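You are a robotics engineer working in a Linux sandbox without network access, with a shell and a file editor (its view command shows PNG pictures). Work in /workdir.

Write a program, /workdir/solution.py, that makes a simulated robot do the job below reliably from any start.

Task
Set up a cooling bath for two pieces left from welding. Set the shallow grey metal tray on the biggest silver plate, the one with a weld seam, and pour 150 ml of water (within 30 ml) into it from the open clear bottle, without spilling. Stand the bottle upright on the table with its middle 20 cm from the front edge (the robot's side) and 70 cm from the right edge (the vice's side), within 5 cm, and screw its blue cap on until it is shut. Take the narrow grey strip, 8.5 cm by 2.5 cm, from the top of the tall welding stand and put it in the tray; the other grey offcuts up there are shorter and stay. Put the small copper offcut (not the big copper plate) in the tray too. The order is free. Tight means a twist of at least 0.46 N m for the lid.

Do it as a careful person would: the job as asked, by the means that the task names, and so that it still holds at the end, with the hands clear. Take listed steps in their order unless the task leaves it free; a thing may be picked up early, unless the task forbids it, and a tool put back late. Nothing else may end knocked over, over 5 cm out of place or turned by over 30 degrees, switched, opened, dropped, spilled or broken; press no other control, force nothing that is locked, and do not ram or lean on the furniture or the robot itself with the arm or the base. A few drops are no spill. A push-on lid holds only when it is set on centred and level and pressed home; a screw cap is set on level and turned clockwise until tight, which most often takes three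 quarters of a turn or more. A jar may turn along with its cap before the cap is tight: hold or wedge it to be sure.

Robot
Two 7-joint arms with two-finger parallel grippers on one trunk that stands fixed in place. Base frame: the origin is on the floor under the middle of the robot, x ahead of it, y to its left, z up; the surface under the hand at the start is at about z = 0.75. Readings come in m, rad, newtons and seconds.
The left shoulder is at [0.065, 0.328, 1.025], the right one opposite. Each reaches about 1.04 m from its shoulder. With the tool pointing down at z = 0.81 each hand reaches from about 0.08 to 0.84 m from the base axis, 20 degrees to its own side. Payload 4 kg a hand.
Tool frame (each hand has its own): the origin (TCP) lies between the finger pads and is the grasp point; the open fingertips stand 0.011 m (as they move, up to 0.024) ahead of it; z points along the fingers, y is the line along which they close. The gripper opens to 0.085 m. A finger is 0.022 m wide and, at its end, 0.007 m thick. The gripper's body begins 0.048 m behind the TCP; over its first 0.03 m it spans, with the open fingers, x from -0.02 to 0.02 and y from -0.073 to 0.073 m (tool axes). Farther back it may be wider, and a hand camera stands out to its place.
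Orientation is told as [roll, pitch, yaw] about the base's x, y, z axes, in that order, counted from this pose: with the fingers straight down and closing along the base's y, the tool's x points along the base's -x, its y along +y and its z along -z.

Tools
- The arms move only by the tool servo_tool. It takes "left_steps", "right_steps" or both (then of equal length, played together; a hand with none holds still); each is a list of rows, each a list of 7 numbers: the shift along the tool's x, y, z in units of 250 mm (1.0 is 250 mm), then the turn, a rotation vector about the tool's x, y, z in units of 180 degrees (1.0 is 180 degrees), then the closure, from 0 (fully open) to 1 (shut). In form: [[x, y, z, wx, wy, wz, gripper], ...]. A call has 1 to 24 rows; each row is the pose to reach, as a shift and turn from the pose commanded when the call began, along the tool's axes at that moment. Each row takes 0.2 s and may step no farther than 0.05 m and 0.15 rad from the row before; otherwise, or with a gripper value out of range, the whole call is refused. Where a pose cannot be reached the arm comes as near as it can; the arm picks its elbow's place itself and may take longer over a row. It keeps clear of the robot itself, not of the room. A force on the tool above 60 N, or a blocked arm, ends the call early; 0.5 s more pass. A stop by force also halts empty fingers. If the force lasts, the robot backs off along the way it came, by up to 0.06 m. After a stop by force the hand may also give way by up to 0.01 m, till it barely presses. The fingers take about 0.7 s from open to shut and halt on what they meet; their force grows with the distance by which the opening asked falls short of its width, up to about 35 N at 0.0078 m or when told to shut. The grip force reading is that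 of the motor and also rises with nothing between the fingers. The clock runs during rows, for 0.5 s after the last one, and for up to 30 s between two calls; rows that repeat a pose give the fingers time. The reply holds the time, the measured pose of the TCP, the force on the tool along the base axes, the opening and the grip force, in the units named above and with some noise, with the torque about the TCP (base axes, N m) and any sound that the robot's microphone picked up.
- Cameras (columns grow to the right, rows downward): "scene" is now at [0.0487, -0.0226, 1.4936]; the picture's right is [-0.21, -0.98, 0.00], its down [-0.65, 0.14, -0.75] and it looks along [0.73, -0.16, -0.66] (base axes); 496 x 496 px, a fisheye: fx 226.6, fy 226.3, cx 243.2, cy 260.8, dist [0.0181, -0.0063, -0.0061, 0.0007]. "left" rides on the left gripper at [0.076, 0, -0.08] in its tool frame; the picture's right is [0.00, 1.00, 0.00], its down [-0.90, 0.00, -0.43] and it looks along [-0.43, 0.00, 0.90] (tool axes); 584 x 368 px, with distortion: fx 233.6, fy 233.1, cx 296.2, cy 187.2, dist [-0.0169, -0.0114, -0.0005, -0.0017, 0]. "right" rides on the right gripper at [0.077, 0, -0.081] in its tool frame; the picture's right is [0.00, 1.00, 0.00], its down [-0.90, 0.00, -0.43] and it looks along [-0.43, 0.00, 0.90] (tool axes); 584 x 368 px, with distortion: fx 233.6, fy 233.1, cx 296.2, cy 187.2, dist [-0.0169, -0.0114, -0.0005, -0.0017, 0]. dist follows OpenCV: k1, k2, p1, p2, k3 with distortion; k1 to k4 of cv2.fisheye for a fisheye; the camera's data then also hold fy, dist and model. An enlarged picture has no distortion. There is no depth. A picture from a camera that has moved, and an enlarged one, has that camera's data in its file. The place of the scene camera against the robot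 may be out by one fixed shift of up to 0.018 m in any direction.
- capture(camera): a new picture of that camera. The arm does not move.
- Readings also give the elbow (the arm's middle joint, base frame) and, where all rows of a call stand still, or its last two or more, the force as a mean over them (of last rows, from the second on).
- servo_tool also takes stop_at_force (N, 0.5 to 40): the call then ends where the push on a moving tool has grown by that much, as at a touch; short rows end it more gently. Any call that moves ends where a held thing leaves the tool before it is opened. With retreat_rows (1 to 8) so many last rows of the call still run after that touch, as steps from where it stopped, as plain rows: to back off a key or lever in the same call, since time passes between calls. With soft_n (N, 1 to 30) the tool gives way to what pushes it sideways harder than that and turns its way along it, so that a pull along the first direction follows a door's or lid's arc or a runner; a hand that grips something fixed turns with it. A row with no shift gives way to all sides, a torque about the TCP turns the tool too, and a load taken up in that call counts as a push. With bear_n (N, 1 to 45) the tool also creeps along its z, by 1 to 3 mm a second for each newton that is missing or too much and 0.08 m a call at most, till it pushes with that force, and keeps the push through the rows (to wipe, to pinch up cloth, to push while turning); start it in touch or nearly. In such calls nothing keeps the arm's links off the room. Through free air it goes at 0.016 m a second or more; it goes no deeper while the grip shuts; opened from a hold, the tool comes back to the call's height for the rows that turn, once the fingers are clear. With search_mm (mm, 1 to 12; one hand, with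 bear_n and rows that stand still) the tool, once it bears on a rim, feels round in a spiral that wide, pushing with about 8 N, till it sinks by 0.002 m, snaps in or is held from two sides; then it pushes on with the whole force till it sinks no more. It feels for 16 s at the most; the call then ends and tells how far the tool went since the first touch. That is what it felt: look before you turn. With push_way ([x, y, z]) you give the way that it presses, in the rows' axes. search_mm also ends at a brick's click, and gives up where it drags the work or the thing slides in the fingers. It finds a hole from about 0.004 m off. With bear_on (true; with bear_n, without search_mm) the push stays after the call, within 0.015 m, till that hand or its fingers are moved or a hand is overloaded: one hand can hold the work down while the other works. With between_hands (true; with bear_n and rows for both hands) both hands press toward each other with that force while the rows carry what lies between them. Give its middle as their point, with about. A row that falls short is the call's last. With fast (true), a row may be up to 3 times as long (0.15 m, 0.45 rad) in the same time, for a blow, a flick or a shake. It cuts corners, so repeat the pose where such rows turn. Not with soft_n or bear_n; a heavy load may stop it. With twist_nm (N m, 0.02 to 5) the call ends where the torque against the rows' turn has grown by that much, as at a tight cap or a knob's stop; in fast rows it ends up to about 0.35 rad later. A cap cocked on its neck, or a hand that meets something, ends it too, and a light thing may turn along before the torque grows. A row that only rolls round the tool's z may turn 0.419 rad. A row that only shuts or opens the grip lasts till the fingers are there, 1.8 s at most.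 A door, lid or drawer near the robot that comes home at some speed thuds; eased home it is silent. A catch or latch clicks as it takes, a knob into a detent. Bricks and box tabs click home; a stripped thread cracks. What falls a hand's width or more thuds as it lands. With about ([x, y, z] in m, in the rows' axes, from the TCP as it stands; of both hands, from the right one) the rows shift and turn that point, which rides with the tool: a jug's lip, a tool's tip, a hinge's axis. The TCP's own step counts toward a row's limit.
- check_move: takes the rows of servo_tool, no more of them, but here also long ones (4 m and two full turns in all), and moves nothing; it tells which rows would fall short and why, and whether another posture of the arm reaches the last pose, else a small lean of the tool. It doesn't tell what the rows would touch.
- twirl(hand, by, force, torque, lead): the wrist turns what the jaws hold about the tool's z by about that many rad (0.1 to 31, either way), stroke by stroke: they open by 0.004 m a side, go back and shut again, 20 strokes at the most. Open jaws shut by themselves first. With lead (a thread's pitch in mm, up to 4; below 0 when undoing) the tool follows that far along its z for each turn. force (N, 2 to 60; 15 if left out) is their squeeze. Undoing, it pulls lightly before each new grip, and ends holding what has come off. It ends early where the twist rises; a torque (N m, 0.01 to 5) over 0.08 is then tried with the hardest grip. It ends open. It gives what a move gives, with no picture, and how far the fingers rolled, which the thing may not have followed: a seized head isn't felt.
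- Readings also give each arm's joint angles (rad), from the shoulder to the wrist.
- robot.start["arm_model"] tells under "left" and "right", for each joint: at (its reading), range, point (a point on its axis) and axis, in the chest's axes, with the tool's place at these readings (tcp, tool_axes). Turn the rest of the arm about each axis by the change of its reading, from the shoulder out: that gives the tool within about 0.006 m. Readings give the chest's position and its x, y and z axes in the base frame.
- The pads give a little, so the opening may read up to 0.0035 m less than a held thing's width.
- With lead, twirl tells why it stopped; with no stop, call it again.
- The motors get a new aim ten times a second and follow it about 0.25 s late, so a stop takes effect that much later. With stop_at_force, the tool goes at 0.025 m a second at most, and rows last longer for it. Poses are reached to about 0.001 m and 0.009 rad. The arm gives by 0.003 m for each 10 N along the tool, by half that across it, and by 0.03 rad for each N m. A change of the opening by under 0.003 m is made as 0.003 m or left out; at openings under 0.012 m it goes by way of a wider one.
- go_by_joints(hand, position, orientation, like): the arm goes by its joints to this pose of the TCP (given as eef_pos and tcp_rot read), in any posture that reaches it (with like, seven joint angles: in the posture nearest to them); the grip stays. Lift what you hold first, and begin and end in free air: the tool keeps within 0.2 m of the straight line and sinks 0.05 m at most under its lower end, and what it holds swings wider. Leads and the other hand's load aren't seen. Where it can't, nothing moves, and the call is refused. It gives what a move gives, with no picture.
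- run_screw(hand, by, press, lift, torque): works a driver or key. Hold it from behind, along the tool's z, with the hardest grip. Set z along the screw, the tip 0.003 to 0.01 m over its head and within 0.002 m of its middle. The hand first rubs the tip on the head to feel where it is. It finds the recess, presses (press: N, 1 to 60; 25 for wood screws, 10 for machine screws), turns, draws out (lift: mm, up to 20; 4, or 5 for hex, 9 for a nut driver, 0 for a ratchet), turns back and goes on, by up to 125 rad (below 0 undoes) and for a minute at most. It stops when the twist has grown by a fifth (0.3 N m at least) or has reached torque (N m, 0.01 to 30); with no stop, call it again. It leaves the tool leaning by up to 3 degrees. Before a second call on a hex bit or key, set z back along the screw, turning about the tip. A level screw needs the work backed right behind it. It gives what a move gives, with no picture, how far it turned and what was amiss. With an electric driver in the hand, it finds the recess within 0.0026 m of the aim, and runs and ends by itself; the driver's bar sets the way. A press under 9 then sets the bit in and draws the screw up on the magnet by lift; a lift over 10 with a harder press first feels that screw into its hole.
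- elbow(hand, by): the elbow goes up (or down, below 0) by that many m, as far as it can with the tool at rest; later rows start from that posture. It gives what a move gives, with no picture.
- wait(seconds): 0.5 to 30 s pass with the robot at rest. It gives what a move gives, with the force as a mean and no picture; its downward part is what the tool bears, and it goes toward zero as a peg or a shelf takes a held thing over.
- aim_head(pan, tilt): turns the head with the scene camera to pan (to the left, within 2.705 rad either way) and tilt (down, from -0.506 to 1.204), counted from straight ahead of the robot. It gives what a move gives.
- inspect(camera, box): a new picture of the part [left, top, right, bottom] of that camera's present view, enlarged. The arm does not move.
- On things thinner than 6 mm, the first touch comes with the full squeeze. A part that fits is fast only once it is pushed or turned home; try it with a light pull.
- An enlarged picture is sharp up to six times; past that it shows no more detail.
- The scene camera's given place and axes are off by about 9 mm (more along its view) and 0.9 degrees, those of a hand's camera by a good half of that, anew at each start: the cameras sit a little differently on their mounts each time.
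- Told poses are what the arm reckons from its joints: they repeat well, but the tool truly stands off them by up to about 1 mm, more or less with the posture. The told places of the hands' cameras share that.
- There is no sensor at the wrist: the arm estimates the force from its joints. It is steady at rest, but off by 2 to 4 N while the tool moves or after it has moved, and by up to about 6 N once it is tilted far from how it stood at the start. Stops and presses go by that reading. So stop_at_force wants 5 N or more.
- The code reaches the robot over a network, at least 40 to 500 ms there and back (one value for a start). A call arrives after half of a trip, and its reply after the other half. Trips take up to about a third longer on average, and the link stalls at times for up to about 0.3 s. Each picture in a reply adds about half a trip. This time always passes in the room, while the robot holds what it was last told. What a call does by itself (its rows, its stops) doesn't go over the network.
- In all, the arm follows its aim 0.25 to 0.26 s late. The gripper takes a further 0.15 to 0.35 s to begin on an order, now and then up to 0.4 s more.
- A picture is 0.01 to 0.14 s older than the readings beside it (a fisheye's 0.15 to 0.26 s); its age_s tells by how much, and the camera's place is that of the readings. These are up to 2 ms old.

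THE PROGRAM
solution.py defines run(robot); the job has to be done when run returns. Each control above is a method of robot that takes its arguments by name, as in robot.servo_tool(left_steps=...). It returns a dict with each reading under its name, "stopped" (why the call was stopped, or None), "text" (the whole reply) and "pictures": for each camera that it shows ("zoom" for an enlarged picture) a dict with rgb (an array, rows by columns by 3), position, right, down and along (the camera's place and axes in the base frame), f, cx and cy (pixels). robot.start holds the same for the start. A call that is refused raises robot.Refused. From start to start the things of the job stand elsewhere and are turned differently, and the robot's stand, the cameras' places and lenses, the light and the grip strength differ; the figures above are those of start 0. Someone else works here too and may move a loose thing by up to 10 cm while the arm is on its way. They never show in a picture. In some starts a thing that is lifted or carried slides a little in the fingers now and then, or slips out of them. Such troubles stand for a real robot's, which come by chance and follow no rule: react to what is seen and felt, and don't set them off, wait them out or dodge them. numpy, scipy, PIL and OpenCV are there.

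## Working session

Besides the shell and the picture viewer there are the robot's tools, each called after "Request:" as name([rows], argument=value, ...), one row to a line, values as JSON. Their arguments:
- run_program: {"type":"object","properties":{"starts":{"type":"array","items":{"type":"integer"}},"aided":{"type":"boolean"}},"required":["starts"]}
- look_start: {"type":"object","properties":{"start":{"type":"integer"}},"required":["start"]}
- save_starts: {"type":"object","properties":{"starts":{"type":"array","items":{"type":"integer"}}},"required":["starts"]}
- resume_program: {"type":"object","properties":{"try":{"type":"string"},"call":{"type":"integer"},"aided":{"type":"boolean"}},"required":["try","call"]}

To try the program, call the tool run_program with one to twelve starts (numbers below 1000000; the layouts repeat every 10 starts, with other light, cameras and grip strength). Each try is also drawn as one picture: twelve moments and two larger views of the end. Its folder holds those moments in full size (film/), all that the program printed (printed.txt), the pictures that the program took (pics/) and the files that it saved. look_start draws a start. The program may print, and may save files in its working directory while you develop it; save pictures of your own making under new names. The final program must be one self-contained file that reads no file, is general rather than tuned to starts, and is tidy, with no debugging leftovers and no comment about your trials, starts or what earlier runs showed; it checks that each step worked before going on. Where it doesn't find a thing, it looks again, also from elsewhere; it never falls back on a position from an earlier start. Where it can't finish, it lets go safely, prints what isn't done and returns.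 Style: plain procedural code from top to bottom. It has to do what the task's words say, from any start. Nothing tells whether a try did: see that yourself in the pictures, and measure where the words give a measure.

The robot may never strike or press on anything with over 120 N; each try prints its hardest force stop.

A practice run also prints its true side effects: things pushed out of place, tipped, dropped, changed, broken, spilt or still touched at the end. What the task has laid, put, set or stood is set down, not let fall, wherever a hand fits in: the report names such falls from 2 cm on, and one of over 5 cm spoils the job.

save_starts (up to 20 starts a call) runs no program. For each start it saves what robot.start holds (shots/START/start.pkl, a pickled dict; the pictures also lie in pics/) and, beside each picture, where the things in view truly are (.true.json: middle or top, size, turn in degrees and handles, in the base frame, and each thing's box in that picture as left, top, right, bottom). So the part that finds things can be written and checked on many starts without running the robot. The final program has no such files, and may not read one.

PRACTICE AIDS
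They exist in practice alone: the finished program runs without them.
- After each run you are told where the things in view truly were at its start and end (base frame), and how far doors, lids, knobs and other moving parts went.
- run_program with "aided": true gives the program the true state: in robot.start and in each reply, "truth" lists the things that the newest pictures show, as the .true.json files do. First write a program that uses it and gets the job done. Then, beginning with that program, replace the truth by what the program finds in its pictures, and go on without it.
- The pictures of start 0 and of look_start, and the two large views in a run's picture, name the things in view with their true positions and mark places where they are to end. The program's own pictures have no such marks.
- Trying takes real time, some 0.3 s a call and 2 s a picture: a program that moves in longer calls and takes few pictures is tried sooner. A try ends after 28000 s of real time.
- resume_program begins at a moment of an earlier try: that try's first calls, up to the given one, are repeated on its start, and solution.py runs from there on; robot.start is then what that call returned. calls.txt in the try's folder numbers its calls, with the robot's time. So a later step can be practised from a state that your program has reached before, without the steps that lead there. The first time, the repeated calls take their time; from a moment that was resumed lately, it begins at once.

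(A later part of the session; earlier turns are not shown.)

View /tmp/m.png

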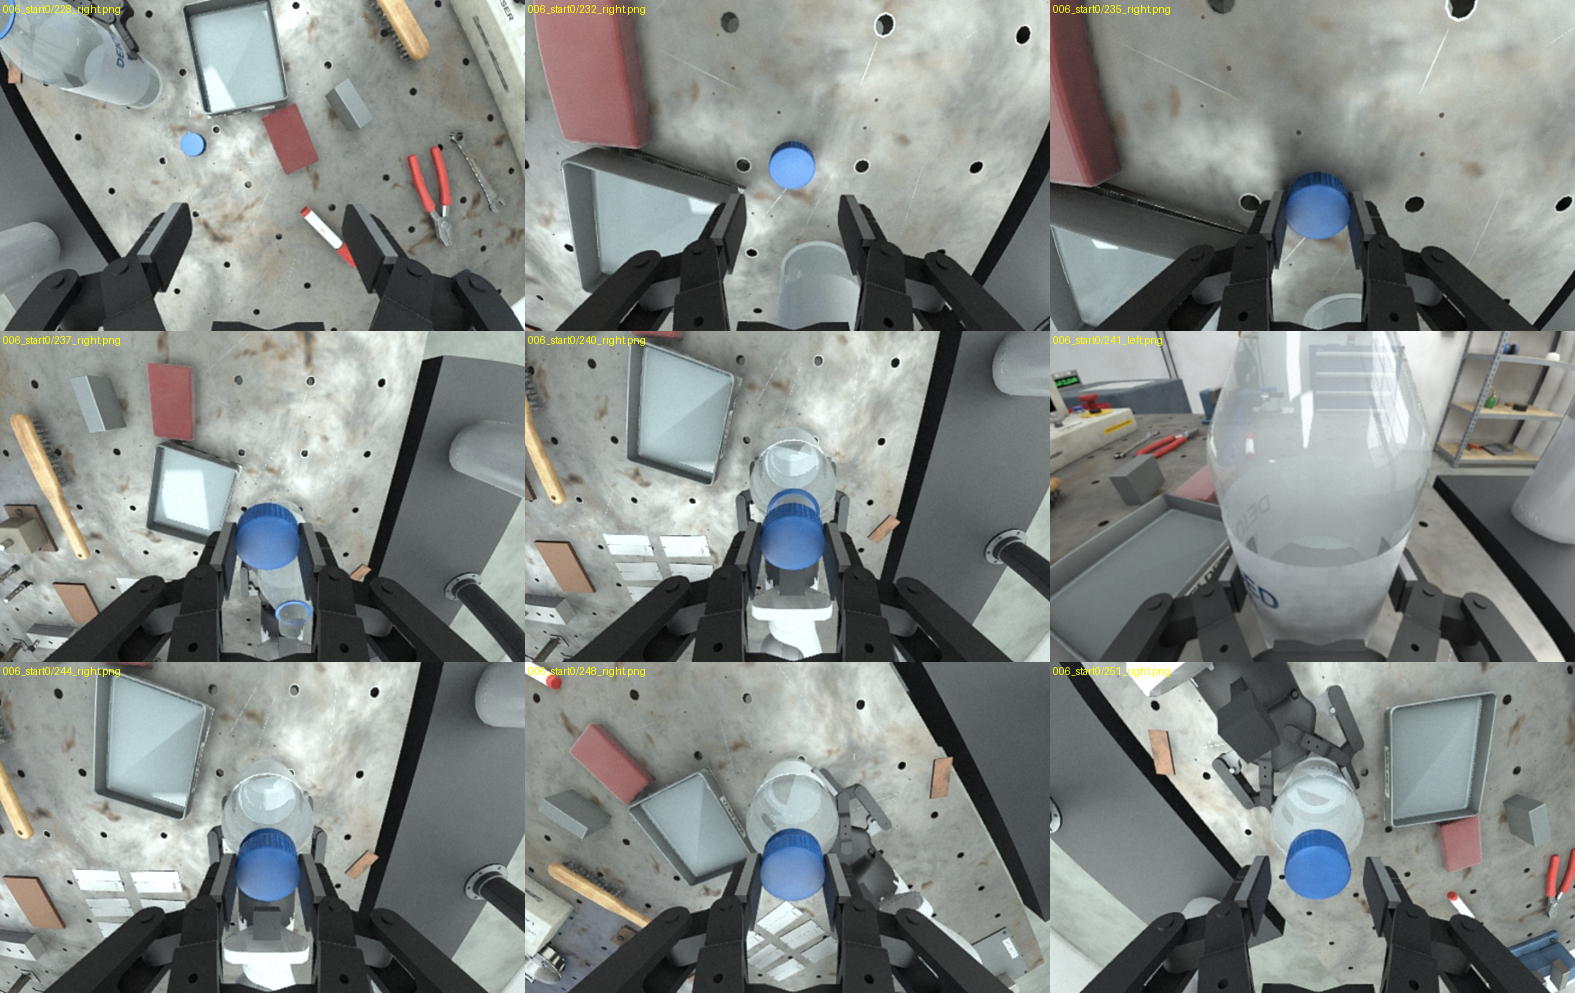

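```bash
cd /workdir; mkdir -p src; cat > src/a_head.py <<'E'
"""Sets up a cooling bath on a welding table with a two-armed robot.

The strip and the copper offcut go into the tray, the tray goes onto the welded plate, 150 ml
of water are poured in, and the bottle is stood at its place and capped.

Lengths are in metres in the robot's base frame, angles in degrees and volumes in millilitres.
A "way" is a tool pose [x, y, z, yaw, lean]: the fingers lean from straight down towards the
heading yaw, and the hand camera rides on that side. A "spot" is a thing's [x, y, z, yaw], with
z the height of what it lies on and yaw the heading of its long side.
"""
import cv2
import numpy as np
from scipy import ndimage
from scipy.optimize import brentq, least_squares
from scipy.spatial.transform import Rotation

UP = np.array([0.0, 0.0, 1.0])
FINGERS_DOWN = np.diag([-1.0, 1.0, -1.0])
HANDS = ('left', 'right')

# The job.
WATER_ML = 150.0
BOTTLE_FROM_CORNER = np.array([0.20, 0.70])
CAP_TORQUE = 0.7

# The furniture and the things: length, width and height.
TABLE = 0.75
STAND_TOP = 1.16
SIZE = {'tray': (0.16, 0.13, 0.03), 'plate': (0.16, 0.11, 0.006), 'strip': (0.085, 0.026, 0.002),
        'copper': (0.06, 0.026, 0.004), 'cap': (0.038, 0.038, 0.016)}
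TRAY_WALL = 0.003
BOTTLE_RADIUS, BOTTLE_HEIGHT = 0.04, 0.218
RING_RADIUS, RING_HEIGHT = 0.0172, 0.198
LABEL_TOP = 0.13

# The robot.
FULL_OPENING = 0.085
UPPER_ARM, FOREARM, WRIST_TO_TCP = 0.421, 0.314, 0.309
SHOULDER = {'left': np.array([0.06, 0.33, 1.025]), 'right': np.array([0.06, -0.33, 1.025])}
MIDDLE_YAW = {'left': -35.0, 'right': 30.0}
PARK = {'left': np.array([0.36, 0.40, 1.14, 0.0, 0.0]), 'right': np.array([0.38, -0.50, 1.10, 0.0, 0.0])}
OVER_ALL = TABLE + BOTTLE_HEIGHT + 0.075
GRIP_HEIGHT, GRIP_LEAN = 0.095, 81.0

state = {}  # the robot, its latest readings, its cameras and what its hands hold
world = {}  # where each thing was last seen
E
cat > src/b_motion.py <<'E'


# ---------------------------------------------------------------- moving the arms

def call(tool, **arguments):
    """Uses one of the robot's controls and keeps its readings."""
    reply = getattr(state['robot'], tool)(**arguments)
    state['now'].update(reply)
    return reply


def wrap(angle, period, middle=0.0):
    return (angle - middle + period / 2) % period - period / 2 + middle


def heading(yaw):
    return np.array([np.cos(np.radians(yaw)), np.sin(np.radians(yaw)), 0.0])


def apart(a, b):
    """The level distance between two places."""
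    return float(np.hypot(a[0] - b[0], a[1] - b[1]))


def raised(way, by):
    return way + np.array([0.0, 0.0, by, 0.0, 0.0])


def tool_axes(ways):
    """The tool's axes, as columns, for one way or many."""
    yaw, lean = np.radians(ways[..., 3]), np.radians(ways[..., 4])
    x = np.stack([np.cos(yaw) * np.cos(lean), np.sin(yaw) * np.cos(lean), np.sin(lean)], -1)
    y = np.stack([np.sin(yaw), -np.cos(yaw), 0 * yaw], -1)
    return np.stack([x, y, np.cross(x, y)], -1)


def pose(hand):
    turn = Rotation.from_euler('xyz', state['now'][hand + '_tcp_rot'])
    return np.array(state['now'][hand + '_eef_pos']), turn.as_matrix() @ FINGERS_DOWN


def present_way(hand):
    position, axes = pose(hand)
    yaw = np.degrees(np.arctan2(axes[0, 1], -axes[1, 1]))
    lean = np.degrees(np.arctan2(axes[2, 0], -axes[2, 2]))
    return np.r_[position, wrap(yaw, 360, MIDDLE_YAW[hand]), lean]


def opening(hand):
    return state['now'][hand + '_grip_width']


def tip_reach(width):
    """How far the fingertips, which close on an arc, stand ahead of the TCP."""
    return np.sqrt(0.057 ** 2 - (width / 2 - 0.005) ** 2) - 0.032


def set_grip(hand, width):
    """Opens or shuts the fingers and tells the opening that they came to."""
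    state['closure'][hand] = float(np.clip(1 - width / FULL_OPENING, 0, 1))
    call('servo_tool', **{hand + '_steps': [[0, 0, 0, 0, 0, 0, state['closure'][hand]]]})
    return opening(hand)


def follow(hand, poses, **options):
    """Plays (position, axes) pairs as rows. Tells why the arm was stopped, or None."""
    position, axes = pose(hand)
    for first in range(0, len(poses), 24):
        part = poses[first:first + 24]
        rows = [[*(axes.T @ (p - position) / 0.25).tolist(),
                 *(Rotation.from_matrix(axes.T @ a).as_rotvec() / np.pi).tolist(),
                 state['closure'][hand]] for p, a in part]
        stopped = call('servo_tool', **{hand + '_steps': rows}, **options)['stopped']
        if stopped:
            return stopped
        position, axes = part[-1]
    return None


def spaced(ways, step, turn, ease=0):
    """Ways along a polyline, at most step and turn apart, starting and ending slowly over ease rows."""
    ways = np.array(ways)
    change = np.diff(ways, axis=0)
    rows = np.maximum(np.linalg.norm(change[:, :3], axis=1) / step, np.hypot(*change[:, 3:].T) / turn)
    marks = np.r_[0, np.cumsum(rows + 1e-9)]
    count = int(np.ceil(marks[-1])) + ease
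    speed = np.minimum(np.minimum(np.arange(1, count + 1), np.arange(count, 0, -1)), ease + 1)
    along = np.cumsum(speed) / speed.sum() * marks[-1]
    return np.stack([np.interp(along, marks, column) for column in ways.T], -1)


def glide(hand, *ways, step=0.04, turn=7.0, ease=0, **options):
    """Moves in straight lines through the ways. Tells why the arm was stopped, or None."""
    samples = spaced([present_way(hand), *ways], step, turn, ease)
    return follow(hand, list(zip(samples[:, :3], tool_axes(samples))), **options)


def settle(hand, way, within=0.0005):
    """Creeps to a way that is close by until the tool stands on it."""
    for _ in range(3):
        if np.linalg.norm(pose(hand)[0] - way[:3]) <= within or glide(hand, way, step=0.01):
            break


def touch_down(hand, way, slack=0.006):
    """Feels down to the way and slightly past it. Tells how far above it the touch came, or None."""
    for force in (6, 9):
        stopped = glide(hand, raised(way, -slack), step=0.002, stop_at_force=force)
        if not stopped:
            return None
        above = pose(hand)[0][2] - way[2]
        if above < 0.002:
            break
    return above


def lift_elbow(hand):
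    """Raises the elbow when it has sagged well below its highest place."""
    highest = arm_joints(hand, present_way(hand)[None])[0][0, 2]
    sag = highest - state['now'][hand + '_elbow'][2]
    if sag > 0.06:
        call('elbow', hand=hand, by=float(sag))


# ---------------------------------------------------------------- keeping clear

def hand_balls(width):
    """Balls [x, y, z, radius] in the tool frame that cover the gripper, its camera and the wrist."""
    balls = [[0.074, 0, -0.092, 0.026], [0.045, 0, -0.10, 0.02]]
    balls += [[0, 0, z, 0.046] for z in (-0.10, -0.14, -0.18, -0.22, -0.26, -0.31)]
    for side in (-1, 1):
        balls += [[0, side * (width / 2 + 0.003), tip_reach(width) - 0.008, 0.011],
                  [0, side * (width / 2 + 0.006), -0.012, 0.014],
                  [0, side * (width / 2 + 0.014), -0.035, 0.017],
                  [0, side * (width / 4 + 0.033), -0.062, 0.022],
                  [0.05, side * 0.022, -0.17, 0.03]]
    return np.array(balls)


def arm_joints(hand, ways):
    """The elbow at its highest, the wrist, and how much reach is to spare, for each way."""
    along = tool_axes(ways)[:, :, 2]
    wrist = ways[:, :3] - WRIST_TO_TCP * along
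    span = np.linalg.norm(wrist - SHOULDER[hand], axis=1, keepdims=True)
    out = (wrist - SHOULDER[hand]) / span
    upward = UP - out * out[:, 2:]
    upward /= np.linalg.norm(upward, axis=1, keepdims=True)
    cosine = np.clip((UPPER_ARM ** 2 + span ** 2 - FOREARM ** 2) / (2 * UPPER_ARM * span), -1, 1)
    elbow = SHOULDER[hand] + UPPER_ARM * (cosine * out + np.sqrt(1 - cosine ** 2) * upward)
    bend = np.arccos(np.clip(np.sum((wrist - elbow) * along, axis=1) / FOREARM, -1, 1))
    bearing = np.degrees(np.arctan2(out[:, 1], out[:, 0]))
    spare = np.min([0.725 - span[:, 0], span[:, 0] - 0.25, 0.2 * (1.98 - bend),
                    0.001 * (165 - np.abs(ways[:, 3] - bearing))], axis=0)
    return elbow, wrist, spare


def robot_balls(hand):
    """Balls in the base frame that cover one arm as it stands, with what it holds."""
    position, axes = pose(hand)
    balls = np.vstack([hand_balls(opening(hand)), state['load'][hand]])
    balls[:, :3] = position + balls[:, :3] @ axes.T
    elbow, wrist = np.array(state['now'][hand + '_elbow']), position - WRIST_TO_TCP * axes[:, 2]
    links = np.vstack([np.linspace(SHOULDER[hand], elbow, 9), np.linspace(elbow, wrist, 7)])
    return np.vstack([balls, np.c_[links, np.full(len(links), 0.055)]])


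def thing_balls(name, spot):
    """Balls in the base frame that cover the bottle or the outline of a flat thing."""
    if name == 'bottle':
        heights = [0.025, 0.05, 0.08, 0.11, 0.14, 0.17, 0.2]
        return np.c_[spot[:3] + np.outer(heights, UP), [0.042] * 5 + [0.035, 0.022]]
    length, width, height = SIZE[name]
    radius = min(max(height, width) / 2, 0.016)
    u, v = np.meshgrid(np.linspace(-1, 1, 5) * (length / 2 - 0.7 * radius),
                       np.linspace(-1, 1, 5 if name == 'tray' else 1) * (width / 2 - 0.7 * radius) * (name == 'tray'))
    middles = spot[:3] + np.outer(u, heading(spot[3])) + np.outer(v, heading(spot[3] + 90)) + UP * height / 2
    return np.c_[middles, np.full(len(middles), radius)]


def in_tool_frame(balls, position, axes):
    return np.c_[(balls[:, :3] - position) @ axes, balls[:, 3]]


def obstacles(ignore):
    """Upright boxes (middle, yaw, half length, half width, corner radius, top) to stay out of."""
    boxes = []
    if 'corner' in world:
        boxes += [(world['corner'] + middle, 0.0, *rest) for name, (middle, *rest) in FURNITURE.items()
                  if name not in ignore]
    for name in ('tray', 'cap', 'copper', 'strip', 'plate'):
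        if name in world and name not in ignore and world[name][2] < TABLE + 0.05:
            spot, (length, width, height) = world[name], SIZE[name]
            boxes.append((spot[:2], spot[3], length / 2, width / 2, 0.0, spot[2] + height))
    if 'bottle' in world and 'bottle' not in ignore:
        boxes.append((world['bottle'][:2], 0.0, 0.0, 0.0, BOTTLE_RADIUS, TABLE + 0.18))
        boxes.append((world['bottle'][:2], 0.0, 0.0, 0.0, 0.025, TABLE + BOTTLE_HEIGHT + 0.008))
    return boxes


def clearance(hand, ways, balls, ignore=()):
    """For each way, the least of: the gap to obstacles, that to the other arm, and the spare reach."""
    ways = np.atleast_2d(ways)
    elbow, wrist, spare = arm_joints(hand, ways)
    forearm = np.stack([elbow + (wrist - elbow) * share for share in (0, 0.25, 0.5, 0.75)], 1)
    points = ways[:, None, :3] + np.einsum('nij,mj->nmi', tool_axes(ways), balls[:, :3])
    points, radii = np.concatenate([points, forearm], 1), np.r_[balls[:, 3], [0.05] * 4]
    gap = spare + 0.01 * (spare > 0)
    for middle, yaw, half_length, half_width, rounding, top in obstacles(ignore):
        offset = points[..., :2] - middle
        outside = np.hypot(np.maximum(np.abs(offset @ heading(yaw)[:2]) - half_length, 0),
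                           np.maximum(np.abs(offset @ heading(yaw + 90)[:2]) - half_width, 0)) - rounding
        over = points[..., 2] - top
        distance = np.hypot(np.maximum(outside, 0), np.maximum(over, 0)) + np.minimum(np.maximum(outside, over), 0)
        low = top < TABLE + 0.06
        gap = np.minimum(gap, (distance - radii).min(1) * (3 if low else 1))
    if 'arm' not in ignore:
        other = robot_balls('left' if hand == 'right' else 'right')
        distance = np.linalg.norm(points[:, :, None] - other[:, :3], axis=-1) - other[:, 3]
        gap = np.minimum(gap, (distance.min(2) - radii).min(1) - 0.01)
    return gap


def plan_route(hand, start, goal, levels, balls, ignore=()):
    """Ways from start to goal that cross at the first of the levels where there is room, and their cost."""
    generator = np.random.default_rng(0)
    front = world['corner'][0] if 'corner' in world else 0.2
    for rank, level in enumerate(levels):
        lifted, over = raised(start, max(level - start[2], 0)), raised(goal, max(level - goal[2], 0))
        best, best_cost = None, np.inf
        for trial in range(240):
            shares = np.sort(generator.uniform(0.1, 0.9, min(trial, 1 + trial % 2)))
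            vias = lifted + np.outer(shares, over - lifted)
            vias[:, :2] += generator.normal(0, 0.11, (len(shares), 2))
            vias[:, 0] = np.maximum(vias[:, 0], front + 0.07)
            if trial % 3 == 2:
                vias[:, 2] = max(lifted[2], over[2])
            ways = [start, lifted, *vias, over, goal]
            samples = spaced(ways, 0.02, 10.0)
            if 0.01 * len(samples) >= best_cost:
                continue
            gap = clearance(hand, samples, balls, ignore)
            cost = 0.01 * len(samples) + np.sum(np.maximum(1 - gap / 0.04, 0) ** 2) * 0.2
            if gap.min() > 0 and cost < best_cost:
                best, best_cost = ways[1:], cost
        if best is not None:
            return best, best_cost + 5 * rank
    return None, np.inf


def travel(hand, goal, ignore=()):
    """Takes an empty hand to the goal, over everything that stands on the table."""
    balls = hand_balls(opening(hand))
    for _ in range(3):
        start = present_way(hand)
        direct = spaced([start, goal], 0.02, 10.0)
        if apart(start, goal) < 0.06 and clearance(hand, direct, balls, ignore).min() > 0:
            ways = [goal]
        else:
            start = back_out(hand, balls, ignore)
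            ways = plan_route(hand, start, goal, [OVER_ALL, STAND_TOP + 0.11], balls, ignore)[0]
        if ways is None:
            raise RuntimeError('the %s hand has no free way' % hand)
        stopped = glide(hand, *ways)
        lift_elbow(hand)
        if not stopped and np.linalg.norm(pose(hand)[0] - goal[:3]) < 0.01:
            return
    raise RuntimeError('the %s hand did not get where it was sent' % hand)


def back_out(hand, balls, ignore):
    """Rises straight up while the hand stands too close to something to plan from there."""
    for _ in range(6):
        if clearance(hand, present_way(hand), balls, ignore)[0] > 0:
            break
        glide(hand, raised(present_way(hand), 0.04), step=0.02)
    return present_way(hand)


def park(hand):
    if np.abs(present_way(hand) - PARK[hand])[:3].max() > 0.02:
        travel(hand, PARK[hand])


def unfold_arms():
    """Brings both arms into the posture with the elbow up and every joint far from its limits."""
    for hand, height in (('left', STAND_TOP + 0.12), ('right', STAND_TOP)):
        way = np.array([0.33, SHOULDER[hand][1], height, 0.0, 0.0])
        position, axes = pose(hand)
        follow(hand, [(p, axes) for p in np.linspace(position, way[:3], 7)[1:]])
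        call('go_by_joints', hand=hand, position=way[:3].tolist(), orientation=[0.0, 0.0, float(np.pi)],
             like=[0.0, 0.0, 0.0, 1.5, 0.0, 1.6, 0.0])
        glide(hand, PARK[hand])
E
```

```text
(no output)
```

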